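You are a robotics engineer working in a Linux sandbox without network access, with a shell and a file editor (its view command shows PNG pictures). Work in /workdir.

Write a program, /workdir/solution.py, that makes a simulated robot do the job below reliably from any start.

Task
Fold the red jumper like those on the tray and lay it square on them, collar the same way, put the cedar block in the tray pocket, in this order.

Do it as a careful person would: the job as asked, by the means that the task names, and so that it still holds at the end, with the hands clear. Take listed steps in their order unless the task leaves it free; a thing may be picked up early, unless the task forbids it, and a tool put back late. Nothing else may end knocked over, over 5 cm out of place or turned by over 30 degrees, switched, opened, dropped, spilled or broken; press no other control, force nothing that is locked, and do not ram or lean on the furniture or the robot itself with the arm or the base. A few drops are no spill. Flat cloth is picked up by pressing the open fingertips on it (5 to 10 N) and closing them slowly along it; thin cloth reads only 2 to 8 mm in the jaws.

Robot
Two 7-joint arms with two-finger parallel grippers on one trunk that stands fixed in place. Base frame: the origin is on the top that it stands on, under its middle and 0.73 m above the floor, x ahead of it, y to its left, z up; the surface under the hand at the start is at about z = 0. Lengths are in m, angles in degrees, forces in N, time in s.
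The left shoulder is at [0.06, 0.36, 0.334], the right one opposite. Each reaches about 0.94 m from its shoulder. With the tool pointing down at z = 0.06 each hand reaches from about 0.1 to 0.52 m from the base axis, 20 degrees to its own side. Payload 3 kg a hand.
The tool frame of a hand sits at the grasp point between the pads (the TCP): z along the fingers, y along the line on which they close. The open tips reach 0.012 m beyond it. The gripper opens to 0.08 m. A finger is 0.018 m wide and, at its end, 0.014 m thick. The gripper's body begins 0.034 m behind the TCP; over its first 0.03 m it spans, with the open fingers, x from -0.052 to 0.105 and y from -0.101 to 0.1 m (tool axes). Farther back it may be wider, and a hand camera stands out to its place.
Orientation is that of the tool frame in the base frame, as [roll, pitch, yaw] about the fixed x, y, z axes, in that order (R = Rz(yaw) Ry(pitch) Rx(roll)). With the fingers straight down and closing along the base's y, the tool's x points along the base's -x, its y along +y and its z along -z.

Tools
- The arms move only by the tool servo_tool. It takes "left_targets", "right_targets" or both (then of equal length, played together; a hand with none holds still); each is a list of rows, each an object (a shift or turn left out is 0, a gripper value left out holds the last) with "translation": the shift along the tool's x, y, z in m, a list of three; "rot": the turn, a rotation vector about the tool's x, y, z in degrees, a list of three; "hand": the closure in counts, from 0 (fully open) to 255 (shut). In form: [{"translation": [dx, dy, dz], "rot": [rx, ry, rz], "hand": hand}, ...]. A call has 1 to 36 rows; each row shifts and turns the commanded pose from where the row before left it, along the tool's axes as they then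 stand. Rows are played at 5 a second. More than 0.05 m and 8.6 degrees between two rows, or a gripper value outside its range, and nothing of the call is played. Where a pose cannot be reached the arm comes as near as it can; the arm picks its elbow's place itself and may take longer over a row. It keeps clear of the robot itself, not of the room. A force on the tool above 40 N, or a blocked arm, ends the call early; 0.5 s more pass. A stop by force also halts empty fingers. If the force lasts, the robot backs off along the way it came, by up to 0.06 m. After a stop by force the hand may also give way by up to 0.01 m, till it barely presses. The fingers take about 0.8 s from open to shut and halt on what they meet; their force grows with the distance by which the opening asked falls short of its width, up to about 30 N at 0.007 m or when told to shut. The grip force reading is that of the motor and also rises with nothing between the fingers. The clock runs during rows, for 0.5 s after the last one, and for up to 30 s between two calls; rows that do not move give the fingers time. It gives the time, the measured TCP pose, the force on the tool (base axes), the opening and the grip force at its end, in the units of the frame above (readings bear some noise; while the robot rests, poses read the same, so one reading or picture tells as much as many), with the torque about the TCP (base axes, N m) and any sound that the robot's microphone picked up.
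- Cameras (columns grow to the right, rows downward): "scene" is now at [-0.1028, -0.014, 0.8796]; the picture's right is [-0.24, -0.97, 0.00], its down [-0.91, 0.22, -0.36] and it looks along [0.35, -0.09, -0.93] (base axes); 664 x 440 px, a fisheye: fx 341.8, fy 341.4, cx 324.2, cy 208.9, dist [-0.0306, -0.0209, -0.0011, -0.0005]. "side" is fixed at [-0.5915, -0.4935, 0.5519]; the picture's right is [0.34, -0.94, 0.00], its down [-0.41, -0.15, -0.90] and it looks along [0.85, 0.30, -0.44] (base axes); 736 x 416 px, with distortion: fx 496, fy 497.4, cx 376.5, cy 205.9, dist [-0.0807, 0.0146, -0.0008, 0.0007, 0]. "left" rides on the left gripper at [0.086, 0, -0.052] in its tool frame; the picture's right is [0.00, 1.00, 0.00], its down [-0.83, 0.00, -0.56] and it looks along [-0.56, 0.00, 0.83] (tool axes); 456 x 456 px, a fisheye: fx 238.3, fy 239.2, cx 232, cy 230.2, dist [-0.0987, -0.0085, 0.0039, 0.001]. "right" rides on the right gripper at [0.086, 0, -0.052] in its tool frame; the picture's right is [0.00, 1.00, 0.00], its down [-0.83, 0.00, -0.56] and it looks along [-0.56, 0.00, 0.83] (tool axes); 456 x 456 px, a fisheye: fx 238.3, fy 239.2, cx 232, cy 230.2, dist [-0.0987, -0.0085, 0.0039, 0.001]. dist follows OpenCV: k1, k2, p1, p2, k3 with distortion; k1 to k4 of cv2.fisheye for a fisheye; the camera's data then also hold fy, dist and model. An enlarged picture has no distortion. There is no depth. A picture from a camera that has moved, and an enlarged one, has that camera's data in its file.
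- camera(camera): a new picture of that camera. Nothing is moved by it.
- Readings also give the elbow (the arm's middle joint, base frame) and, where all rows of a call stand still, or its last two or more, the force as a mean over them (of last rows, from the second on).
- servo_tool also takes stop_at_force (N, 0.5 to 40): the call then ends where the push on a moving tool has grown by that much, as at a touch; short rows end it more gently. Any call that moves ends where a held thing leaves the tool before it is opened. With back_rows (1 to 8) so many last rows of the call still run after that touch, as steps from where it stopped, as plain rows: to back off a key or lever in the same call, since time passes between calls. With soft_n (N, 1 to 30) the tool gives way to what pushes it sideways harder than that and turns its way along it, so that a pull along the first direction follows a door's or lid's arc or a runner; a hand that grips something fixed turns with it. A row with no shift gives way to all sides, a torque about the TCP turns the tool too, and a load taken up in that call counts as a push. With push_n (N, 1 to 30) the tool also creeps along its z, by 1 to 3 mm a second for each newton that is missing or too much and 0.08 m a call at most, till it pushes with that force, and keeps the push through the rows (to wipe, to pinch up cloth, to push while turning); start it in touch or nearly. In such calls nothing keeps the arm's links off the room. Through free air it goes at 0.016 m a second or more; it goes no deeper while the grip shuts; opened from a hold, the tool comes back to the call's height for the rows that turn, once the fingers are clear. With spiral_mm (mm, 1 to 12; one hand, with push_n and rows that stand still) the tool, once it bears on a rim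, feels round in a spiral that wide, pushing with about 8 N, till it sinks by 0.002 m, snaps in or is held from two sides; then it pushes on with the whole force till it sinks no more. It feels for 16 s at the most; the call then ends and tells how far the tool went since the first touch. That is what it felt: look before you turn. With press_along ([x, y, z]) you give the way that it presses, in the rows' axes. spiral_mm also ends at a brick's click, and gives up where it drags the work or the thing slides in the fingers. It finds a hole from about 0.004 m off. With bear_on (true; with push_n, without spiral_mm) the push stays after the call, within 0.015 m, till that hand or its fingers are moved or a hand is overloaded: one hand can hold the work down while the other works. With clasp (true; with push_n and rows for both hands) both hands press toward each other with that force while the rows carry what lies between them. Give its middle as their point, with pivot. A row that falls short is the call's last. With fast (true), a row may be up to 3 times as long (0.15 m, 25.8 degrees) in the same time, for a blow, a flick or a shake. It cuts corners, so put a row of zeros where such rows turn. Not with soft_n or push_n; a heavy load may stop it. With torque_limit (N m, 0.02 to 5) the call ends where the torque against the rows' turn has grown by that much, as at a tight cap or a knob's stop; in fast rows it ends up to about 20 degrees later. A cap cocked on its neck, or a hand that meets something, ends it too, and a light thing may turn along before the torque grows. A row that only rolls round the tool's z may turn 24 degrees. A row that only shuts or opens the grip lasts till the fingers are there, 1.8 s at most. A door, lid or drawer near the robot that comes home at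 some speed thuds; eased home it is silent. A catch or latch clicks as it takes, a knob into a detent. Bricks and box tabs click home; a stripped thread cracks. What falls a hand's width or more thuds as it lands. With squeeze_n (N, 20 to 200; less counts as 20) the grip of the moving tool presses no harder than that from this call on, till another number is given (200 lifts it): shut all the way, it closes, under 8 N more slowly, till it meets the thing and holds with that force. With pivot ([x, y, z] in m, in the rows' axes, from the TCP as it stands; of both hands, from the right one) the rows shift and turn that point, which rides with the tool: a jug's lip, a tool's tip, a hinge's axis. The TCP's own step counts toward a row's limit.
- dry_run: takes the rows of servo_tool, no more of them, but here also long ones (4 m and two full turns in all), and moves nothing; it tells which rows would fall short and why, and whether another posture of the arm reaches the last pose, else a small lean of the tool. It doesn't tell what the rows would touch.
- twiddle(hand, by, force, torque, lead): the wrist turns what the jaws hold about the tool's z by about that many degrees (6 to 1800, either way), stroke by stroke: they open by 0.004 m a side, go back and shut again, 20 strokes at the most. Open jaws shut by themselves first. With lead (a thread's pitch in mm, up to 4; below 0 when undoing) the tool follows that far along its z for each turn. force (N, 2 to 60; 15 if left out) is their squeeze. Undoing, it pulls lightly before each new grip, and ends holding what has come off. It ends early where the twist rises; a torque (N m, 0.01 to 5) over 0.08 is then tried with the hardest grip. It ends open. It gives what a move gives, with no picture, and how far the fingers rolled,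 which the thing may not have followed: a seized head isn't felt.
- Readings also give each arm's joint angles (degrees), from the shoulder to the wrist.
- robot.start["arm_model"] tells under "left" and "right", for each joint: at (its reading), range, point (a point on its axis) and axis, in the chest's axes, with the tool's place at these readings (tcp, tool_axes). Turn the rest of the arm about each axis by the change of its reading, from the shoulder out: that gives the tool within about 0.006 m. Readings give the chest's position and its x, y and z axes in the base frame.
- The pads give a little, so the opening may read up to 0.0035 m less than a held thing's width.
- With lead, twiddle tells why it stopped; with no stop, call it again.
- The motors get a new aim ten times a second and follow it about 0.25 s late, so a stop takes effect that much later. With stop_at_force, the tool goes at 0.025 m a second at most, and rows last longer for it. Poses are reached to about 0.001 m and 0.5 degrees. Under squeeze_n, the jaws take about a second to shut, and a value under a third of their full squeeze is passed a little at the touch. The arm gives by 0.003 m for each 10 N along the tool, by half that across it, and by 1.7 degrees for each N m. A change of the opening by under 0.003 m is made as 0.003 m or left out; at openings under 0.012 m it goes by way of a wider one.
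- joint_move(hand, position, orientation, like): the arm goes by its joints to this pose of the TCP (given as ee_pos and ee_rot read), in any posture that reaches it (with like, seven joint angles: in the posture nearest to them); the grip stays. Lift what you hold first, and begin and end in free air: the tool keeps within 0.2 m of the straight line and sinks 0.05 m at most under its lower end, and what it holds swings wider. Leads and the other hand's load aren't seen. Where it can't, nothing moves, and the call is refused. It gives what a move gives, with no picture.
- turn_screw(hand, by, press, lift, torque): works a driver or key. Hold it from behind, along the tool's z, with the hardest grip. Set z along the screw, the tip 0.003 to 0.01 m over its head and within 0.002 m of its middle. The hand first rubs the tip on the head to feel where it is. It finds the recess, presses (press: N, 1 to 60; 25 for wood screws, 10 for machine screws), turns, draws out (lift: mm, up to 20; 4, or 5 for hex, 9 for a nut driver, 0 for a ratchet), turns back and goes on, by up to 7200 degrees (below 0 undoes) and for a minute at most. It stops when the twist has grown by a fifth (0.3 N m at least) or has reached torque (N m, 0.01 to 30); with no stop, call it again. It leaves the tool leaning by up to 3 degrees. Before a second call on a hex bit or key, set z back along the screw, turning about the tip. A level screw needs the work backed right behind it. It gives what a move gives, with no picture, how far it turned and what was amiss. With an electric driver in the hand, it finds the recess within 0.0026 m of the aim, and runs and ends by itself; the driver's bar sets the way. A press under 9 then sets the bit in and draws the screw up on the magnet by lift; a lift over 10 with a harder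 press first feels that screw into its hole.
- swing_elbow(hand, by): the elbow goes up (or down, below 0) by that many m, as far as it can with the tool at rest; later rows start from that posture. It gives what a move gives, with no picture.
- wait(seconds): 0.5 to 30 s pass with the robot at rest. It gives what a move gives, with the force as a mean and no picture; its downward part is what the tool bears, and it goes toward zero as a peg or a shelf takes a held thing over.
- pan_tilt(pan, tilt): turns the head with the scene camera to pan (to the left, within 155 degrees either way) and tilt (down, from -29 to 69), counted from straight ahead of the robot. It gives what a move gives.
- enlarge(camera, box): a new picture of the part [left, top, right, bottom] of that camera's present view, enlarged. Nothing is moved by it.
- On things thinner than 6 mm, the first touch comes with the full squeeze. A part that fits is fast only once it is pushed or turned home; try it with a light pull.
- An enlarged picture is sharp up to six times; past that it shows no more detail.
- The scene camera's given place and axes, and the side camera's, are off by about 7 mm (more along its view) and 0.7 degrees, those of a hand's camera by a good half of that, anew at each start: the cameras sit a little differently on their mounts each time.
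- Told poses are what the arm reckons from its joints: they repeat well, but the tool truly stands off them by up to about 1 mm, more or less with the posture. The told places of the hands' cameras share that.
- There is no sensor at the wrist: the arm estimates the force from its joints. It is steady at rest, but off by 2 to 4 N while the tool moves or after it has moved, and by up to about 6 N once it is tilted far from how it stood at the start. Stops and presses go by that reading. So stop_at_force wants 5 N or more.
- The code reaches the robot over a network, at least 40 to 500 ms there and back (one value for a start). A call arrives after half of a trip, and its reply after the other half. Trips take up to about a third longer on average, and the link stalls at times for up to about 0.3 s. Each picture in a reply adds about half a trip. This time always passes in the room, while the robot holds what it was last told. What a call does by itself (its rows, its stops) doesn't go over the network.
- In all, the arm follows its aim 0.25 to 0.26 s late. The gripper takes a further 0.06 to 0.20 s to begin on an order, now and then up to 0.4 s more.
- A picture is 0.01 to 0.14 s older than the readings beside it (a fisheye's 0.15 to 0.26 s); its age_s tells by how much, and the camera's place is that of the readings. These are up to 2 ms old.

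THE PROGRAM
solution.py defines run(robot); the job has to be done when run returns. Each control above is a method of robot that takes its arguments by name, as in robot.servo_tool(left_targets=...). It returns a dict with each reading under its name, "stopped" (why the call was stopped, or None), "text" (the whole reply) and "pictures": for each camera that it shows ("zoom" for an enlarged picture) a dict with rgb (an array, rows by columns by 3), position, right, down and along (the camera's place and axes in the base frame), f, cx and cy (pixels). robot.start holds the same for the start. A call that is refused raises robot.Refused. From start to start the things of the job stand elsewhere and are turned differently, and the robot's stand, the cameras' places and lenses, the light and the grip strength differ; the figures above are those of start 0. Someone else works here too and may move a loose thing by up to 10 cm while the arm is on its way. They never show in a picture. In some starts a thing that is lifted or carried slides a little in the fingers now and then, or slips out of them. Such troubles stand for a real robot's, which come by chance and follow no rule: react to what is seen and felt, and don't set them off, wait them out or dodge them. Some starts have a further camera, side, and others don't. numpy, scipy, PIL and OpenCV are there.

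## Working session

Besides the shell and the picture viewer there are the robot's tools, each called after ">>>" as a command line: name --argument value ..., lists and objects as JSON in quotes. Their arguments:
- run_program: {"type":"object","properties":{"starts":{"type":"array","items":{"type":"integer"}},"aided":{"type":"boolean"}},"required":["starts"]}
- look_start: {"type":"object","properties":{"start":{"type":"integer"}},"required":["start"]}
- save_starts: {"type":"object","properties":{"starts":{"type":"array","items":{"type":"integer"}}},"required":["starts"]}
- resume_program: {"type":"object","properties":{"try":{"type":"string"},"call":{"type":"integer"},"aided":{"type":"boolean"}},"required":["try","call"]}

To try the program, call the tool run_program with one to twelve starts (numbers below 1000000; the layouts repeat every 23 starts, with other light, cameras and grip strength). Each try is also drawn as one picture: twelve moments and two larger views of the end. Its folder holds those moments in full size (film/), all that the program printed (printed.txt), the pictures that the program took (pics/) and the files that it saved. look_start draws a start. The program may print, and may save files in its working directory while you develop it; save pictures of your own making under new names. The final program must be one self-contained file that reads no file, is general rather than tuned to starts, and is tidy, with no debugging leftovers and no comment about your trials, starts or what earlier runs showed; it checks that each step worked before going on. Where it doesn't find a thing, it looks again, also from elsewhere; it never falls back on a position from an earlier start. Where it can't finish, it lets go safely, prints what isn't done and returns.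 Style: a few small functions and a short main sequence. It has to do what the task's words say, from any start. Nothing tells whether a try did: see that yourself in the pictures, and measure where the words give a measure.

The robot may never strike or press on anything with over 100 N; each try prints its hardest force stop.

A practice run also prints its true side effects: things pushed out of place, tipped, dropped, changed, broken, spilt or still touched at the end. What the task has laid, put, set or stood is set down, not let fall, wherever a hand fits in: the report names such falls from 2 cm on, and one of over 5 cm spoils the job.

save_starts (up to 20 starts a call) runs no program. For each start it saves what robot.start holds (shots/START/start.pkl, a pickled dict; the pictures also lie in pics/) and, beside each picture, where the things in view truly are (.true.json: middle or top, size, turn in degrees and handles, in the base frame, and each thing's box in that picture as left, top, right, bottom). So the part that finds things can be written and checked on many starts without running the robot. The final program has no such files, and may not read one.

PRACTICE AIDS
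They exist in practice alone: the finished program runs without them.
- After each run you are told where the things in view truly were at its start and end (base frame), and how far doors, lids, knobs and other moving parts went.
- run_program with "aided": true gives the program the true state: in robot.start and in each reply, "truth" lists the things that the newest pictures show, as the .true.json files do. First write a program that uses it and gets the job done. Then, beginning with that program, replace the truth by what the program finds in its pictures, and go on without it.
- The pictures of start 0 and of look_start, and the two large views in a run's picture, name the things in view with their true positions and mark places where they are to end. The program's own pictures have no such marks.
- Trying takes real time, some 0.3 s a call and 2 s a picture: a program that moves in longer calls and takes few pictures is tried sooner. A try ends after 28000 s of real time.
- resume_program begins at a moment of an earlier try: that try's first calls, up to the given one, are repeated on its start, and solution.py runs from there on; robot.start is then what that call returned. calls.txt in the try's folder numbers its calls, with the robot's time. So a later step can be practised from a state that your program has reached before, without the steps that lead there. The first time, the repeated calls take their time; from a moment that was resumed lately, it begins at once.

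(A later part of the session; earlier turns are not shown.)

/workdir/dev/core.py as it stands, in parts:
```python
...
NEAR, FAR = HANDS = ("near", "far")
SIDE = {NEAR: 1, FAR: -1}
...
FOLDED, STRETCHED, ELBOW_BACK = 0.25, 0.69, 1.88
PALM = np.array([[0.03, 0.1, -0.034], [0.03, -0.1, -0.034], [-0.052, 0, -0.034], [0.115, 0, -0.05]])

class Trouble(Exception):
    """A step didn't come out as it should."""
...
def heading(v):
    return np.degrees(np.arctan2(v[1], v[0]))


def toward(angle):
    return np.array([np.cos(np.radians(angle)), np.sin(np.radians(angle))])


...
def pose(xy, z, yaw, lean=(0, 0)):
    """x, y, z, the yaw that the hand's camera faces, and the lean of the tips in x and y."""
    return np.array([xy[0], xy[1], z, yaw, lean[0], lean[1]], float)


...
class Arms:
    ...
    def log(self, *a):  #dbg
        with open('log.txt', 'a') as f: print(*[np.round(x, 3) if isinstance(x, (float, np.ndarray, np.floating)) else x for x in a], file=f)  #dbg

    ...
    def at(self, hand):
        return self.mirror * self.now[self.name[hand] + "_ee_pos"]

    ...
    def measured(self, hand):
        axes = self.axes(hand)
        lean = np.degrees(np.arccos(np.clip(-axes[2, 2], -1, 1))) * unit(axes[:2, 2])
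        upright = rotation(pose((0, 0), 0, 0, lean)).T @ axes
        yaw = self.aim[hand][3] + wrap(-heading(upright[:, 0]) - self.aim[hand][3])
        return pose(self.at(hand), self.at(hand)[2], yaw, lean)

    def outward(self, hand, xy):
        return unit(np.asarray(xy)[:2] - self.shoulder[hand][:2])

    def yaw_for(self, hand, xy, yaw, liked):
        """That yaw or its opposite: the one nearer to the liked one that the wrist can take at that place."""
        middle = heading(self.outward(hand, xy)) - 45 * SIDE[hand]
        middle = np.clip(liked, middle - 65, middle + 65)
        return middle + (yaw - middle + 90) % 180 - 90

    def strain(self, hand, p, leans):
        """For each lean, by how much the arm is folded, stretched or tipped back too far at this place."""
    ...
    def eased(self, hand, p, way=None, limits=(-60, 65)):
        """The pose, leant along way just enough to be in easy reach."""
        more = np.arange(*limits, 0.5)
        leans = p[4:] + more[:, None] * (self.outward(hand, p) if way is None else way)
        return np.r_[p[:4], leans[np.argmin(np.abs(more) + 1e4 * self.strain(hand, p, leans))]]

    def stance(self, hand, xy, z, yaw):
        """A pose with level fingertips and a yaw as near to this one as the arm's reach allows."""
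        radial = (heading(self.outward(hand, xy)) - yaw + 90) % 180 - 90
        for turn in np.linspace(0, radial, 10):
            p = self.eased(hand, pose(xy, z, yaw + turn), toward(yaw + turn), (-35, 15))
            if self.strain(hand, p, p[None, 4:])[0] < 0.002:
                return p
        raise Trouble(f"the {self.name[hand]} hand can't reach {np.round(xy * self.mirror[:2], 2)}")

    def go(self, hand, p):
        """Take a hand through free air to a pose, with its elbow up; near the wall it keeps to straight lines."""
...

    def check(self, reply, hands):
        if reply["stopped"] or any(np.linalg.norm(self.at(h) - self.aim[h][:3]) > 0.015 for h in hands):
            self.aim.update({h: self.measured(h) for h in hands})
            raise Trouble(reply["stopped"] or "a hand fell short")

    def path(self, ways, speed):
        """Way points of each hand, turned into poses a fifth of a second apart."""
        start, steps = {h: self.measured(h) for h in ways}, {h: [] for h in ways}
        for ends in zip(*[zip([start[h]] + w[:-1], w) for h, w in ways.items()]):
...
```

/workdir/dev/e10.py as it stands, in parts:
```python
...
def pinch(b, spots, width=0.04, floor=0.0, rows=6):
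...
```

```bash
cd /workdir && cat dev/see.py dev/e10.py && cat dev/chk.sh dev/ov.py dev/raw.py dev/lib.py
```

```text
CELL = 0.002
XS, YS = np.arange(-0.2, 0.8, CELL), np.arange(-1.0, 1.0, CELL)
GRID = np.stack(np.meshgrid(XS, YS, indexing="ij"), -1)


def from_above(pic, grid=GRID, z=0.003):
    """The picture as it would look from straight above, and where it holds anything."""
    uv = project(pic, np.dstack([grid, np.full(grid.shape[:2], z)])).astype(np.float32)
    rgb = cv2.remap(pic["rgb"], uv[..., 0], uv[..., 1], cv2.INTER_LINEAR)
    return rgb, rgb.max(-1) > 12


def chroma(rgb):
    logs = np.log(cv2.GaussianBlur(rgb.astype(np.float32), (0, 0), 0.8) + 4)
    return logs[..., 0] - logs[..., 1], logs[..., 1] - logs[..., 2]


def largest(mask):
    n, labels, stats, _ = cv2.connectedComponentsWithStats(mask.astype(np.uint8))
    return labels == 1 + np.argmax(stats[1:, 4]) if n > 1 else mask > 0


class Cloth:
    def __init__(self, pic, z=0.003, beyond=-1.0):
        self.pic = pic
        self.rgb, seen = from_above(pic, z=z)
        a, b = chroma(self.rgb)
        wood = seen & (b > 0.25) & (a > 0.05) & (a < b) & (np.linalg.norm(GRID - pic["position"][:2], axis=-1) < 0.35)
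        a, b = a - np.median(a[wood]), b - np.median(b[wood])
        self.wood = seen & (np.abs(a) < 0.13) & (b > -0.17)
        red = (seen & (a - b > 0.42) & (a > 0.25) & (b < -0.08) & (GRID[..., 1] > beyond)).astype(np.uint8)
        red = cv2.morphologyEx(red, cv2.MORPH_OPEN, np.ones((3, 3), np.uint8))
        self.mask = ndimage.binary_fill_holes(largest(cv2.morphologyEx(red, cv2.MORPH_CLOSE, np.ones((3, 3), np.uint8))))
        self.points = GRID[self.mask]

    def edges(self):
        """How far the table top reaches in x and in y."""
        top = largest(ndimage.binary_opening(self.wood, iterations=3))
        return XS[top.sum(1) > 0.1 / CELL].max(), YS[top.sum(0) > 0.1 / CELL].max()

    def farthest(self, way, among=slice(None)):
        points = self.points[among]
        reach = points @ unit(way)
        return points[reach > reach.max() - 0.002].mean(0)

    def end(self, start):
        """The tip that lies farthest from start, and the way from it into the cloth."""
        full = cv2.GaussianBlur(self.mask.astype(np.float32), (0, 0), 0.015 / CELL)[self.mask]
        tip = self.points[np.argmax(np.linalg.norm(self.points - start, axis=1) - 0.1 * full)]
        near = self.points[np.linalg.norm(self.points - tip, axis=1) < 0.04]
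        return tip, unit(near.mean(0) - tip)

    def thickest(self):
        depth = cv2.distanceTransform(self.mask.astype(np.uint8), cv2.DIST_L2, 5)
        return GRID[depth > 0.9 * depth.max()].mean(0)

    def cuff(self, way):
        """The middle of the end that reaches farthest that way, and the way from it along the sleeve."""
        tip = self.farthest(way)
        gap = np.linalg.norm(self.points - tip, axis=1)
        inward = unit(self.points[(gap > 0.06) & (gap < 0.11)].mean(0) - self.points[gap < 0.06].mean(0))
        near = self.points[gap < 0.08]
        depth = near @ inward
        return near[depth < depth.min() + 0.03].mean(0), inward


DRY = False
PILE_TOP = 0.057


def low(z):
    return max(z, 0.09) if DRY else z


def pinch(b, spots, width=0.04, floor=0.0, rows=6):
    for h, p in spots.items():
        b.go(h, p + 0.09 * UP)
    if DRY:
        b.move({h: [p + UP * (0.07 if p[1] > 0.45 else 0.01)] for h, p in spots.items()}, opening=width)
        return b.fingers(list(spots), [0])
    for attempt in range(2):
        b.move({h: [p] for h, p in spots.items()}, opening=width)
        b.play({h: [{"translation": [0, 0, 0]}] * (rows + 3 * attempt) for h in spots}, push_n=7)
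        bare = {h: b.at(h)[2] < floor + 0.0138 - 0.0008 * attempt for h in spots}
        r = b.play({h: [{"translation": [0, 0, -0.003 * bare[h]]}, {"hand": counts(width * 0.6)}, {"hand": counts(width * 0.3)}, {"hand": 255}] for h in spots})
        if r['stopped']:
            b.fingers(list(spots), [0])
        spots = {h: p for h, p in spots.items() if b.width(h) < 0.001}
        if not spots:
            return
        b.log('MISSED', list(spots))
        b.move({h: [p + 0.03 * UP] for h, p in spots.items()}, opening=width)
    raise Trouble('missed')


def let_go(b, hands, width=0.035):
    b.fingers(hands, [width])
    b.move({h: [b.aim[h] + 0.09 * UP] for h in hands})


def look(b, xy, tag, height=0.42, z=0.003):
    b.go(NEAR, view(xy, height, 0))
    b.tr()
    return Cloth(b.snap(NEAR, tag), z, beyond=-0.3)


def zoom(b, point, half, tag):
    pic = b.scene
    u, v = project(pic, point)
    h = pic['f'] * half / np.linalg.norm(np.array(point) - pic['position'])
    H, W = pic['rgb'].shape[:2]
    return b.snap('scene', tag, [max(u - h, 0), max(v - h, 0), min(u + h, W), min(v + h, H)])


def setup(robot):
    start = int(os.getcwd().split('start')[-1].split('_')[0])
    b = Arms(robot, 1 if start % 23 in (2, 3, 6, 8, 12, 15, 17, 19) else -1)
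    b.start, b.k = start, start // 23
    t = b.truth('tray pocket')
    way = toward(t['yaw'] + 90); way *= np.sign(way[0] * (0.26 - t['top'][0]))
    b.collar = -way
    b.cx = np.sign(b.collar[0])
    side = across(b.collar) * b.cx
    centre = t['top'][:2] + 0.121 * way
    b.rim = (centre + 0.115 * side + 0.16 * b.collar * b.cx)[1]
    b.pile = t['top'][:2] + 0.179 * way + 0.0055 * b.side * across(way)
    b.blk = b.truth('cedar block')
    b.log('pile', b.pile, b.collar, 'rim', b.rim)
    return b


def park(b):
    p = b.blk['centre'][:2]
    yaw = b.yaw_for(FAR, p, b.blk['yaw'], 45)
    b.go(FAR, view(p, 0.25, yaw))
    for _ in range(3):
        b.snap(FAR, 'block')
        t = b.truth('cedar block')
        if _ and np.linalg.norm(t['centre'][:2] - p) < 0.004: break
        p = t['centre'][:2]; yaw = b.yaw_for(FAR, p, t['yaw'], 45)
        b.move({FAR: [pose(p, 0.055, yaw)]}, opening=0.06)
    b.move({FAR: [pose(p, 0.018, yaw)]}); b.fingers([FAR], [0])
    q = b.stance(FAR, np.array([b.edge - 0.06, -0.38]), 0.019, 0)
    b.move({FAR: [b.aim[FAR] + 0.09 * UP, q + 0.09 * UP, q]})
    let_go(b, [FAR], 0.06)


def chain(*w):
    return {h: [p[h] for p in w] for h in w[0]}


def spread(b):
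    cx = b.cx
    b.go(FAR, pose((0.4, -0.15), 0.25, 90))
    cloth = look(b, (0.25, 0.6), 'heap', 0.45)
    b.edge, b.end = cloth.edges()
    b.log('edges', b.edge, b.end)
    if cx > 0:
        b.wall = b.edge + 0.008
    if b.blk['centre'][0] > 0.15:
        park(b)
    X, Y = min(0.44, b.edge - 0.06), max(0.2, b.rim + 0.08)
    cloth = Cloth(cloth.pic, 0.005, 0.3)
    tip, d = cloth.end(cloth.thickest())
    g = tip + 0.009 * d
    flipped = min((heading(d) + 90) % 180 + 90, heading(b.outward(NEAR, g)) + 110)
    p = pose(g, 0.019, flipped)
    if b.strain(NEAR, p, p[None, 4:])[0] > 0.02:
        p = b.stance(NEAR, g, 0.019, b.yaw_for(NEAR, g, heading(d), 45))
    else:
        p = b.eased(NEAR, p, toward(flipped), (-35, 15))
    pinch(b, {NEAR: p}, 0.045)
    yaw = (-80 if cx > 0 else 45) if p[3] > 120 else (90 if cx > 0 else -130)
    b.move({NEAR: [pose(g + (0.05, -0.03), 0.25, min(p[3], 140)), pose((X + 0.04, 0.52), 0.62, (yaw + min(p[3], 140)) / 2), pose((X, Y - 0.02), 0.78, yaw)]}, rest=3); b.tr()
    b.go(FAR, pose((X - 0.03, Y - 0.33), 0.36, 85, (0, 50)))
    b.snap(FAR, 'hang'); zoom(b, [X, Y, 0.35], 0.25, 'hangscene')
    off = wrap(heading(b.truth()['neck'][:2] - b.at(NEAR)[:2]) - (-10 if cx > 0 else 190)) if not DRY else 0
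    b.log('neck off', off)
    if abs(off) > 50:
        yaw = np.clip(wrap(yaw - off + 35) - 35, -170, 100)
        b.move({NEAR: [pose(b.aim[NEAR], 0.78, yaw)]}, rest=3); b.tr()
        b.snap(FAR, 'hang')
    b.move({NEAR: [pose((X + 0.02, Y + 0.41), 0.42, yaw)]}, speed=0.2); b.tr()
    b.go(FAR, view((X - 0.02, Y - 0.06), 0.3, 90, 5))
    cloth = Cloth(b.snap(FAR, 'trail'), 0.008, b.rim)
    g, d = (np.array([X, Y]), toward(90)) if DRY else cloth.cuff((0, -1))
    b.log('cuff', g, d)
    pinch(b, {FAR: b.stance(FAR, g, 0.019, b.yaw_for(FAR, g, heading(d), 90))}, 0.05)
    b.yc = max(b.rim + 0.15, 0.26)
    first, last = (0.25, b.edge - 0.055) if cx > 0 else (b.edge + 0.08, b.edge - 0.275)
    def both(part, z, half=0.345, lean=0, over=0):
        x = first + part * (last - first)
        return {NEAR: pose((x, b.yc + half), low(z), yaw, (lean, 0)), FAR: pose((x, b.yc - half), max(low(z), over), 90, (lean, 10))}
    b.move({NEAR: [pose((X, 0.66), 0.42, yaw), pose((X - 0.02, b.yc + 0.33), 0.40, yaw)],
            FAR: [pose((X, 0.14), 0.25, 90, (0, 15)), pose((X - 0.02, b.yc - 0.33), 0.40, 90, (0, 20))]})
    b.move(chain(both(0, 0.34)), rest=2); b.tr(); zoom(b, [first, b.yc, 0.2], 0.25, 'T')
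    wall, over = (35, 0) if cx > 0 else (0, 0.1)
    b.move(chain(both(0.07, 0.26), both(0.7, 0.115, lean=wall * 0.6, over=0.115), both(1, 0.06, lean=wall, over=over)), speed=0.15); b.tr()
    down = both(0.84, 0.025, 0.33)
    if cx < 0:
        down[FAR][:3] = (b.pile[0] - 0.045, min(b.yc - 0.33, b.pile[1] + 0.045), low(PILE_TOP + 0.025))
    b.move(chain(down), speed=0.12)
    let_go(b, HANDS)
    return Frame(np.array([last - 0.07 * cx, b.yc]), np.array([-cx, 0]))


class Frame:
    def __init__(self, origin, along):
        self.origin, self.along = origin, unit(along)
        self.side = across(self.along) * np.sign(self.along[0])
        self.turn = heading(self.side) - 90

    def at(self, u, v):
        return self.origin + u * self.side + v * self.along

    def of(self, points):
        return (points - self.origin) @ np.array([self.side, self.along]).T


def ends(uv, u):
    return np.percentile(uv[np.abs(uv[:, 0] - u) < 0.015, 1], [1, 99])


def survey(b, f, tag, first=True):
    cloth = look(b, f.at(0, 0.09), tag)
    if DRY:
        return (f, 0.19, cloth) if first else (Frame(f.at(0, -0.03), f.along), 0.17, cloth)
    for _ in range(2):
        uv = f.of(cloth.points)
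        (a0, a1), (b0, b1) = ends(uv, -0.07), ends(uv, 0.07)
        hem = uv[(uv[:, 1] > (a1 + b1) / 2 - 0.035) & (np.abs(uv[:, 0]) < 0.19), 0]
        left, right = np.percentile(hem, [1, 99])
        f = Frame(f.at(first * (left + right) / 2, (a0 + b0) / 2), f.along - first * f.side * (b0 - a0) / 0.14)
    b.log('survey', f.origin, 'turn', f.turn, 'length', a1 - a0, b1 - b0, 'wide', right - left, 'neck', f.of(b.truth()['neck'][:2]), 'caps', f.of(b.truth()['own_corners'][2:, :2]).ravel())
    return f, (a1 + b1 - a0 - b0) / 2, cloth


def pair(b, middle, z, half, side, liked=(0, 0), stiff=1.0, yaws=None):
    leans = np.mgrid[-55:56:2.5, -40:41:2.5].reshape(2, -1).T
    yaws = yaws or {h: heading(side) - 180 * (h == NEAR) for h in HANDS}
    poses = {h: pose(middle + SIDE[h] * half * side, z, yaws[h], -10 * SIDE[h] * side) for h in HANDS}
    cost = np.linalg.norm((leans - liked) * (stiff, 1), axis=1) + 1e4 * sum(b.strain(h, p, leans + p[4:]) for h, p in poses.items())
    return {h: p + np.r_[0, 0, 0, 0, leans[np.argmin(cost)]] for h, p in poses.items()}


def level_hem(b, f, length):
    half = 0.104
    spots = {h: b.stance(h, f.at(SIDE[h] * half, length - 0.014), 0.019, f.turn - 90 * SIDE[h]) for h in HANDS}
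    spots[FAR][4:] += 12 * toward(spots[FAR][3])
    pinch(b, spots, 0.036)
    def both(v, z):
        return pair(b, f.at(0, v), low(z), half, f.side, yaws={h: spots[h][3] for h in HANDS})
    b.move(chain(both(0.11, 0.14), both(0.01, 0.185), both(-0.04, 0.145)), speed=0.13); b.tr()
    zoom(b, [*f.at(0, 0.07), 0], 0.22, 'open')
    b.move(chain(both(0.04, 0.12), both(0.1, 0.065), both(0.122, 0.026)), speed=0.13); b.tr()
    let_go(b, HANDS, 0.03)


def fold(b, f, cloth, s, hug):
    g, d = (f.at(s * 0.32, 0.0 if s > 0 or b.cx > 0 else 0.06), f.side) if DRY else cloth.cuff(s * f.side)
    floor = PILE_TOP if np.abs(g - b.pile).max() < 0.1 else 0
    if floor and not DRY:
        g, d = Cloth(cloth.pic, floor + 0.005, -0.3).cuff(s * f.side)
    h = FAR if s < 0 and np.linalg.norm(f.at(0.07, -0.04) - b.shoulder[FAR][:2]) < 0.8 else NEAR
    b.log('cuff', h, g, d, floor)
    if h == FAR:
        b.go(NEAR, pose((0.36, 0.68), 0.22, 0))
    elif s < 0:
        b.go(FAR, pose((0.4, -0.36), 0.22, 45))
    pinch(b, {h: b.stance(h, g, floor + 0.019, b.yaw_for(h, g, heading(d), -90 * b.cx if h == NEAR else 90))}, 0.05, floor)
    yaw = b.aim[h][3]
    turn = np.clip(yaw + 120 * s * b.cx, *((-180, 85) if h == NEAR else (-40, 250))) - yaw
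    if not hug:
        turn *= 0.6
    def at(u, v, z, part):
        xy = f.at(s * u, v)
        p = b.eased(h, pose(xy, low(z), yaw + part * turn, ((-35 if h == FAR else -50) * (b.cx < 0 and xy[1] > 0.1 and xy[0] < 0.3) * min(1, z / 0.15), 0)))
        p[:3] -= 0.012 * rotation(p)[:, 2]
        return p
    b.move({h: [at(0.26, -0.015, 0.13, 0.1), at(0.1, -0.025, 0.205, 0.4), at(-0.065, -0.03, 0.18, 0.6)]}, speed=0.15); b.tr()
    zoom(b, [*f.at(0, 0.07), 0], 0.22, 'peel')
    way = [at(-0.095, 0.03, 0.11, 0.8), at(-0.08, 0.1, 0.06, 1), at(-0.06, 0.135, 0.022, 1)] if hug else [at(-0.06, -0.03, 0.12, 0.8), at(-0.02, -0.07, 0.02, 1)]
    b.move({h: way}, speed=0.12); b.tr()
    let_go(b, [h], 0.03)
    if h == FAR:
        b.go(FAR, pose((0.42, -0.12), 0.22, 90, (0, 30)))


def carry(b, f, length, hug, width):
    cloth = look(b, f.at(0, 0.09), 'two', z=0.012)
    top, mid, wide = 0.17, 0.0, 0.19
    if not DRY:
        uv = f.of(cloth.points)
        top = min((ends(uv, -0.06)[1] + ends(uv, 0.06)[1]) / 2, length + 0.008)
        left, right = np.percentile(uv[(uv[:, 1] > 0.07) & (uv[:, 1] < 0.12), 0], [1, 99])
        mid, wide = (left + right) / 2, right - left
    b.log('package', top, mid, wide)
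    half, v = 0.072, top + 0.003 - width / 2
    spots = {h: b.stance(h, f.at(mid + SIDE[h] * half, v), 0.028, f.turn - 90 * SIDE[h]) for h in HANDS}
    for h in HANDS:
        spots[h][4:] += -10 * SIDE[h] * f.side - 8 * f.along
    pinch(b, spots, width, rows=10)
    def over(v, z): return pair(b, f.at(mid, v), z, half, f.side)
    b.move(chain(over(v - 0.03, 0.1), over(v - 0.07, 0.2), over(v - 0.05, 0.28 if hug else 0.4)), speed=0.13, rest=1); b.tr()
    b.snap('side', 'carry'); zoom(b, [*f.at(0, 0.07), 0.2], 0.25, 'carryscene')
    c, side = b.collar, across(b.collar) * b.cx
    H = top - 0.017
    def at(along, z, stiff=1.0):
        xy = b.pile + along * c
        return pair(b, xy, PILE_TOP + z, half, side, (-np.clip((0.22 - xy[0]) * 400, 0, 45) * (b.cx > 0), 0), stiff)
    if hug:
        b.move(chain(at(0.04 * b.cx - 0.04, 0.23), at(-0.098, H + 0.03)), speed=0.15, rest=2)
    else:
        b.move(chain(at(0.03, 0.34)), speed=0.15, rest=2); b.snap('side', 'dangle')
        b.move(chain(at(0.02, 0.28), at(-0.098, H + 0.025)), speed=0.13, rest=1)
    b.tr(); b.snap('side', 'over')
    b.move(chain(at(-0.098, H), at(-0.08, H - 0.018), at(-0.03, H - 0.055), at(0.02, 0.06, 1.5), at(top / 2 - 0.028, 0.04, 2)), speed=0.1); b.tr()
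    b.snap('side', 'down'); zoom(b, [*b.pile, 0.08], 0.17, 'downscene')
    b.fingers(HANDS, [0.04])
    b.move(chain(at(top / 2 - 0.02, 0.07, 2), at(top / 2 - 0.02, 0.14)), speed=0.1)
    b.move({FAR: [pose((0.36, -0.25), 0.25, 90), view(b.pile + (0.16, -0.36), 0.25, 115, -20)], NEAR: [pose((0.36, 0.12), 0.28, -90), pose((0.42, 0.14), 0.3, -70)]})
    b.go(NEAR, view(b.pile + (0.03, 0.03), 0.36, -90)); b.tr()
    b.snap(NEAR, 'final'); b.snap(FAR, 'finalside'); b.snap('side', 'end')


def run(robot):
    b = setup(robot)
    try:
        b.call('pan_tilt', pan=b.side * 35, tilt=60)
        b.scene = b.snap('scene', 'scene')
        hug = b.k % 3 != 2
        f = spread(b)
        aside = pose((0.42, -0.12), 0.22, 90, (0, 30))
        b.go(FAR, aside)
        f, length, cloth = survey(b, f, 'Tlay')
        level_hem(b, f, length)
        b.go(FAR, aside)
        f, length, cloth = survey(b, f, 'hem', False)
        fold(b, f, cloth, -1, hug)
        fold(b, f, cloth, 1, hug)
        carry(b, f, length, hug, 0.06 if b.k % 3 == 0 else 0.07)
    except Exception as e:
        import traceback
        b.log('TROUBLE', traceback.format_exc()[-600:])
        b.snap('side', 'end'); b.snap('scene', 'end')
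# chk.sh RUN : troubles in the logs
for d in $(ls -d /workdir/runs/$1_* | sort -t t -k3 -n); do echo "## $(basename $d) calls $(grep -c '^\[' $d/log.txt)"; grep -E "REFUSED|reach|leant|stopped|MISSED|Trouble|Error|ELBOWBACK|thud|slip|left the" $d/log.txt | cut -c1-${2:-230} | head -${3:-8}; done
exec(open('/workdir/dev/lib.py').read())
# usage: ov.py RUN tag[,tag] [res] [cols] [starts]
run,tags=sys.argv[1],sys.argv[2].split(',')
res=float(sys.argv[3]) if len(sys.argv)>3 else 0.002
cols=int(sys.argv[4]) if len(sys.argv)>4 else 4
only=[int(v) for v in sys.argv[5].split(',')] if len(sys.argv)>5 else None
ims=[]
for d in sorted(glob.glob(f'/workdir/runs/{run}_*'),key=lambda d:(int(d.split('start')[-1].split('_')[0])%23 in (2,3,6,8,12,15,17,19),int(d.split('start')[-1].split('_')[0]))):
    s=int(d.split('start')[-1].split('_')[0]); B=s%23 in (2,3,6,8,12,15,17,19)
    if only and s not in only: continue
    for tag in tags:
        for f in sorted(glob.glob(f'{d}/*_{tag}.pkl')):
            box=(0.08,0.64,0.0,0.84)
            if os.environ.get('BOX'):
                x0,x1,y0,y1=eval(os.environ['BOX']); box=(x0,x1,y0,y1)
            ims.append(draw(L(f),box,res,label=f'{s} {os.path.basename(f)[:-4]}'))
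tile(ims,cols); print(len(ims))
exec(open('/workdir/dev/lib.py').read())
# raw.py RUN tag scale cols [starts]  : raw pictures, cropped round the red cloth
run,tags=sys.argv[1],sys.argv[2].split(','); sc=float(sys.argv[3]); cols=int(sys.argv[4])
only=[int(v) for v in sys.argv[5].split(',')] if len(sys.argv)>5 else None
ims=[]
def num(d): return int(d.split('start')[-1].split('_')[0])
for d in sorted(glob.glob(f'/workdir/runs/{run}_*'),key=lambda d:(num(d)%23 in (2,3,6,8,12,15,17,19),num(d))):
    if only and num(d) not in only: continue
    for f in sorted(glob.glob(f'{d}/*.pkl')):
        if os.path.basename(f)[4:-4] not in tags: continue
        im=L(f)['rgb']
        if os.environ.get('CROP'):
            a,b=chroma(im); m=largest((a>0.7)&(b<0.22)); ys,xs=np.nonzero(m); H=int(os.environ['CROP'])//2
            if len(ys):
                cy,cx=int(np.clip((ys.min()+ys.max())/2,H,im.shape[0]-H)),int(np.clip((xs.min()+xs.max())/2,H,im.shape[1]-H)); im=im[cy-H:cy+H,cx-H:cx+H]
        im=cv2.resize(im,None,fx=sc,fy=sc,interpolation=cv2.INTER_CUBIC if sc>1 else cv2.INTER_AREA)
        cv2.putText(im,f'{num(d)} {os.path.basename(f)[:-4]}',(5,16),0,0.5,(0,255,0),2); ims.append(im)
tile(ims,cols); print(len(ims))
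import sys, glob, json, pickle
sys.path.insert(0,'/workdir/dev')
exec(open('/workdir/dev/core.py').read()); exec(open('/workdir/dev/see.py').read())
from tv import grid, save, L, topview, frontview
def px(box,res,p): return (int(round((box[3]-p[1])/res)), int(round((box[1]-p[0])/res)))
def draw(pic, box, res=0.001, pts=(), cloth=None, z=0.003, label=''):
    im=np.ascontiguousarray(grid(topview(pic,*box,res,z),*box,res))
    if cloth is not None:
        cs,_=cv2.findContours(cloth.mask.astype(np.uint8),cv2.RETR_LIST,cv2.CHAIN_APPROX_NONE)
        for c in cs:
            for j,i in c[::3,0]: 
                u,v=px(box,res,GRID[i,j])
                if 0<=v<im.shape[0] and 0<=u<im.shape[1]: im[v,u]=(0,255,255)
    for k,p in enumerate(pts):
        cv2.circle(im,px(box,res,p),3,(0,255,0),-1)
    cv2.putText(im,label,(30,32),0,0.55,(0,255,0),2)
    return im
def tile(ims,cols,out='/workdir/tmp/m.png'):
    H=max(m.shape[0] for m in ims); W=max(m.shape[1] for m in ims)
    o=np.zeros((H*((len(ims)+cols-1)//cols),W*cols,3),np.uint8)
    for k,m in enumerate(ims): o[k//cols*H:k//cols*H+m.shape[0],k%cols*W:k%cols*W+m.shape[1]]=m
    save(out,o)
```

View /workdir/start0/pics/000_side.png

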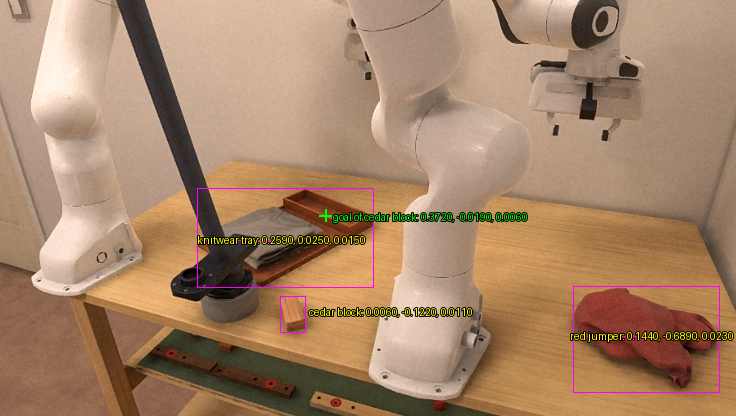

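```bash
cd /workdir && ls runs | grep -E "^01[5-8]" | tr '\n' ' '; echo; ls runs/017_start2; cat runs/018_start0/log.txt | tail -30 | cut -c1-250; cat dev/kin.py
```

```text
015_start0 015_start10 015_start12 015_start16 015_start2 015_start26 015_start28 015_start31 015_start52 015_start55 015_start8 016_start0 016_start15 016_start2 016_start26 016_start28 016_start31 016_start33 016_start58 016_start62 016_start8 017_start0 017_start2 017_start24 017_start26 017_start28 017_start33 017_start35 017_start5 017_start50 017_start52 017_start62 017_start8 018_start0 018_start17 018_start18 018_start62 018_start65 018_start8 018_start9 
002_scene.pkl
005_heap.pkl
007_block.pkl
021_hang.pkl
023_hang.pkl
026_trail.pkl
039_Tlay.pkl
054_hem.pkl
061_peel.pkl
066_one.pkl
072_peel.pkl
077_two.pkl
084_carry.pkl
085_carryscene.pkl
087_over.pkl
089_down.pkl
094_final.pkl
095_finalside.pkl
096_end.pkl
calls.txt
film
film.png
log.txt
pics
printed.txt
solution.py
    near [0.516 0.62  0.09 ] [-80.   0.   0.] F [-0.5, -1.1, -0.4] w 0.0 q [121, -23, -152, 132, -22, 29, -94] elb [0.19 0.51 0.6 ] 
    far [ 0.516 -0.04   0.09 ] [90.  0. 10.] F [1.3, 0.6, -1.8] w 0.0 q [-17, 36, 47, 127, -37, 27, -33] elb [ 0.3  -0.37  0.56] 
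[25] servo_tool real 1 sim 48.5  
    near [0.516 0.62  0.09 ] [-80.   0.   0.] F [-0.3, -0.4, -0.3] w 0.035 q [121, -23, -152, 132, -22, 29, -94] elb [0.19 0.51 0.6 ] 
    far [ 0.516 -0.04   0.09 ] [90.  0. 10.] F [1.1, 1.0, -1.6] w 0.035 q [-17, 36, 47, 127, -37, 27, -33] elb [ 0.3  -0.37  0.56] 
[26] servo_tool real 1 sim 49.7  
    near [0.516 0.62  0.179] [-80.   0.   0.] F [0.1, -1.5, -1.1] w 0.035 q [107, -13, -137, 132, -14, 40, -100] elb [0.15 0.47 0.63] 
    far [ 0.516 -0.04   0.18 ] [90.  0. 10.] F [0.5, 0.3, -2.1] w 0.035 q [-29, 26, 63, 129, -25, 36, -40] elb [ 0.25 -0.38  0.6 ] 
[27] servo_tool real 1 sim 50.8  
    far [ 0.429 -0.04   0.2  ] [90.  0.  0.] F [1.1, -0.2, -2.2] w 0.035 q [-40, 9, 81, 138, -13, 41, -40] elb [ 0.16 -0.34  0.64] 
[28] joint_move real 4 sim 55.0  
    far [ 0.42 -0.12  0.22] [90.  0. 30.] F [1.1, 1.1, -0.2] w 0.035 q [66, -16, -37, 156, 38, 27, -94] elb [ 0.09 -0.4   0.66] 
[29] servo_tool real 2 sim 56.1  
    near [0.43  0.619 0.2  ] [-80.   0.   0.] F [-0.8, -2.0, -1.6] w 0.035 q [98, 6, -132, 146, 7, 39, -120] elb [0.12 0.37 0.65] 
[30] joint_move real 4 sim 61.4  
    near [0.43  0.29  0.342] [0. 0. 0.] F [-0.4, -1.6, -1.1] w 0.035 q [-15, -34, 23, 147, 14, 65, -1] elb [-0.04  0.3   0.64] 
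[31] servo_tool real 2 sim 62.7  
    near [0.47  0.291 0.342] [  0. -20.  -0.] F [-1.0, -1.5, -0.2] w 0.035 q [-19, -12, 25, 127, 7, 84, 3] elb [0.08 0.33 0.66] 
    T [[0.121, 0.622, 0.003], [0.22, 0.787, 0.003], [0.138, 0.76, 0.035], [0.118, 0.665, 0.001]] [0.207, 0.698, 0.004] 0.19 0.07
TROUBLE Traceback (most recent call last):
  File "solution.py", line 592, in run
    level_hem(b, f, length)
    ~~~~~~~~~^^^^^^^^^^^^^^
  File "solution.py", line 504, in level_hem
    spots = {h: b.stance(h, f.at(SIDE[h] * half, length - 0.014), 0.019, f.turn - 90 * SIDE[h]) for h in HANDS}
                ~~~~~~~~^^^^^^^^^^^^^^^^^^^^^^^^^^^^^^^^^^^^^^^^^^^^^^^^^^^^^^^^^^^^^^^^^^^^^^^
  File "solution.py", line 184, in stance
    raise Trouble(f"the {self.name[hand]} hand can't reach {np.round(xy * self.mirror[:2], 2)}")
<run_path>.Trouble: the right hand can't reach [ 0.32 -0.39]

import numpy as np
from scipy.spatial.transform import Rotation as Rot
import pickle
M = pickle.load(open('/workdir/shots/0/start.pkl','rb'))['arm_model']
CH = np.array([0,0,0.334])
def rod(a, t):
    K = np.array([[0,-a[2],a[1]],[a[2],0,-a[0]],[-a[1],a[0],0]])
    return np.eye(3)+np.sin(t)*K+(1-np.cos(t))*K@K
def fk(h, q):
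    m = M[h]; R = np.eye(3); t = np.zeros(3); pts=[]; axes=[]
    for i in range(7):
        a = np.array(m['axis'][i]); a=a/np.linalg.norm(a); p = np.array(m['point'][i])
        pts.append(R@p+t+CH); axes.append(R@a)
        Ri = rod(a, np.radians(q[i]-m['at'][i]))
        t = t + R@(p-Ri@p); R = R@Ri
    return R@np.array(m['tcp'])+t+CH, R@np.array(m['tool_axes']).T, np.array(pts), np.array(axes)
def ik(h, p, R, q0, it=100):
    q = np.array(q0,float); lo,hi = np.array(M[h]['range']).T
    for _ in range(it):
        x,Rx,pts,axes = fk(h,q)
        e = np.r_[p-x, 0.3*Rot.from_matrix(R@Rx.T).as_rotvec()]
        if np.linalg.norm(e)<3e-4: break
        J = np.vstack([np.cross(axes,x-pts).T, 0.3*axes.T])
        free = np.ones(7)
        for _ in range(3):
            Jf = J*free
            dq = np.degrees(Jf.T@np.linalg.solve(Jf@Jf.T+1e-4*np.eye(6), e))
            hit = ((q>=hi-1e-6)&(dq>0))|((q<=lo+1e-6)&(dq<0))
            if not hit.any(): break
            free[hit]=0
        q = np.clip(q+dq*min(1,10/np.abs(dq).max()),lo,hi)
    return q, np.linalg.norm(e)
```

```bash
cd /workdir && python dev/raw.py 017 Tlay,hem,one,two,carry,over,down,final 0.75 4 2
```

```text
8
```

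View /workdir/tmp/m.png

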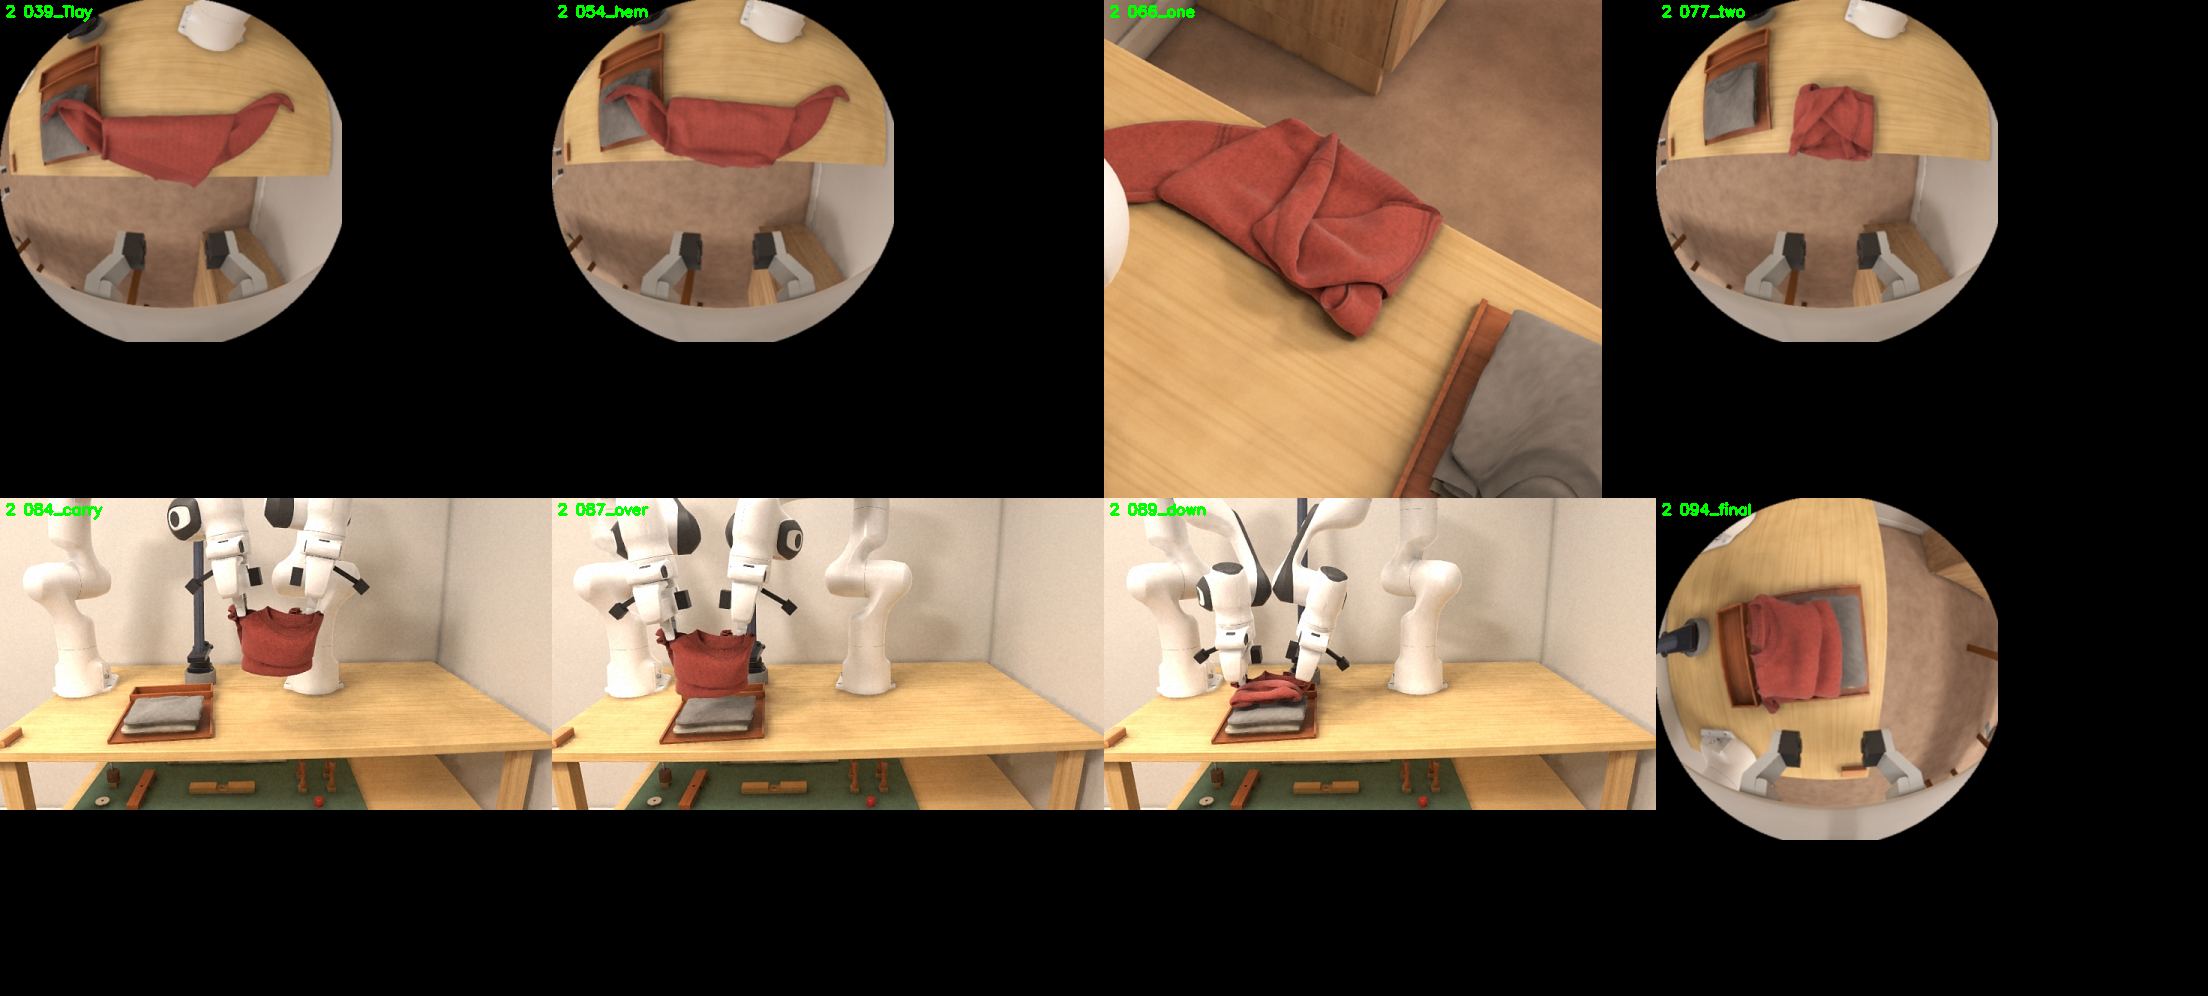

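```bash
cd /workdir && cp dev/core.py dev/core_v5.py && cp dev/e10.py dev/e11.py && python - <<'EOF'
import re
p='/workdir/dev/core.py'; s=open(p).read()
s=s.replace("PALM = np.array([[0.03, 0.1, -0.034], [0.03, -0.1, -0.034], [-0.052, 0, -0.034], [0.115, 0, -0.05]])",
"PALM = np.array([[x, y, -0.034] for x in (-0.035, 0.035) for y in (-0.105, 0.105)] + [[-0.06, 0, -0.034], [0.115, 0, -0.05]])")
old=s[s.index("    def stance("):s.index("    def go(")]
new='''    def stance(self, hand, xy, z, yaw):
        """A pose with level fingertips and a yaw as near to this one as the arm's reach allows."""
        for turn in sorted(range(-100, 101, 5), key=abs):
            p = self.eased(hand, pose(xy, z, yaw + turn), toward(yaw + turn), (-35, 15))
            wrist = SIDE[hand] * (p[3] - heading(self.outward(hand, xy)))
            if -200 < wrist < 110 and self.strain(hand, p, p[None, 4:])[0] < 0.002:
                return p
        raise Trouble(f"the {self.name[hand]} hand can't reach {np.round(xy * self.mirror[:2], 2)}")

'''
s=s.replace(old,new)
s=s.replace('''    def check(self, reply, hands):
        if reply["stopped"] or any(np.linalg.norm(self.at(h) - self.aim[h][:3]) > 0.015 for h in hands):
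            self.aim.update({h: self.measured(h) for h in hands})
            raise Trouble(reply["stopped"] or "a hand fell short")
''','''    def check(self, reply, hands):
        short = max(np.linalg.norm(self.at(h) - self.aim[h][:3]) for h in hands)
        if reply["stopped"] or short > 0.01:
            self.aim.update({h: self.measured(h) for h in hands})
            self.log('SHORT', short)  #dbg
            if short > 0.025:
                raise Trouble(reply["stopped"] or "a hand fell short")
''')
open(p,'w').write(s)
p='/workdir/dev/e11.py'; s=open(p).read()
s=s.replace("""    pinch(b, {h: b.stance(h, g, floor + 0.019, b.yaw_for(h, g, heading(d), -90 * b.cx if h == NEAR else 90))}, 0.05, floor)
""","""    liked = heading(d) if s < 0 else b.yaw_for(h, g, heading(d), -90 * b.cx)
    pinch(b, {h: b.stance(h, g, floor + 0.019, liked)}, 0.05, floor)
""")
s=s.replace("""at(0.26, -0.015, 0.13, 0.1), at(0.1, -0.025, 0.205, 0.4), at(-0.065, -0.03, 0.18, 0.6)""","""at(0.26, -0.015, 0.13, 0.25), at(0.1, -0.025, 0.205, 0.55), at(-0.065, -0.03, 0.18, 0.7)""")
s=s.replace("[at(-0.06, -0.03, 0.12, 0.8), at(-0.02, -0.07, 0.02, 1)]","[at(-0.06, -0.03, 0.12, 0.8), at(-0.02, -0.05, 0.02, 1)]")
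s=s.replace("* min(1, z / 0.15), 0)))","* min(1, z / 0.15 + 0.7 * (v < 0)), 0)))")
open(p,'w').write(s)
EOF
cat dev/core.py dev/see.py dev/e11.py | sed 's/^DRY = False/DRY = True/' > solution.py; tail -12 runs/018_start18/log.txt | cut -c1-260;  tail -12 runs/018_start8/log.txt | cut -c1-260
```

```text
    carry(b, f, length, hug, 0.06 if b.k % 3 == 0 else 0.07)
    ~~~~~^^^^^^^^^^^^^^^^^^^^^^^^^^^^^^^^^^^^^^^^^^^^^^^^^^^
  File "solution.py", line 576, in carry
    b.move(chain(at(top / 2 - 0.02, 0.07, 2), at(top / 2 - 0.02, 0.14)), speed=0.1)
    ~~~~~~^^^^^^^^^^^^^^^^^^^^^^^^^^^^^^^^^^^^^^^^^^^^^^^^^^^^^^^^^^^^^^^^^^^^^^^^^
  File "solution.py", line 251, in move
    self.check(self.play(rows), ways)
    ~~~~~~~~~~^^^^^^^^^^^^^^^^^^^^^^^
  File "solution.py", line 210, in check
    raise Trouble(reply["stopped"] or "a hand fell short")
<run_path>.Trouble: a hand fell short

[83] servo_tool real 1 sim 151.3  
    near [ 0.236 -0.052  0.097] [-92.  -5. -50.] F [0.8, -2.9, -0.2] w 0.04 q [-38, 81, 63, 146, -139, 21, 42] elb [0.36 0.5  0.34] 
    far [ 0.232 -0.194  0.097] [ 88.  -5. -30.] F [0.4, -1.1, -0.3] w 0.04 q [29, -6, 23, 167, -16, 46, -22] elb [ 0.08 -0.31  0.66] 
[84] servo_tool real 2 sim 153.5  
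    near [ 0.229 -0.051  0.197] [-92. -28. -25.] F [-0.7, -1.7, -0.5] w 0.04 q [-40, 67, 87, 149, -50, 40, -4] elb [0.34 0.48 0.45] 
    far [ 0.223 -0.196  0.197] [ 88. -27.  -5.] F [0.2, -1.8, -1.1] w 0.04 q [33, -29, 4, 167, 14, 68, -60] elb [-0.01 -0.4   0.65] 
[85] servo_tool real 2 sim 156.5  
    far [ 0.409 -0.397  0.23 ] [115.  -8.  18.] F [2.2, -0.9, -0.6] w 0.04 q [22, -23, -36, 154, 4, 57, -127] elb [ 0.02 -0.43  0.65] 
    near [0.42 0.14 0.3 ] [-70.   0.   0.] F [0.2, -0.6, 0.5] w 0.04 q [-74, 54, 115, 141, -49, 75, 0] elb [0.2  0.56 0.55] 
[86] joint_move real 4 sim 161.8  
    near [ 0.321 -0.159  0.282] [-90.  -0.  20.] F [1.1, -0.1, -0.4] w 0.04 q [88, 21, -25, 98, 0, 81, -27] elb [0.1  0.18 0.6 ] 
    T [[0.291, 0.521, 0.003], [0.166, 0.667, 0.003], [0.252, 0.654, 0.035], [0.287, 0.564, 0.001]] [0.194, 0.581, 0.004] 0.19 0.07
```

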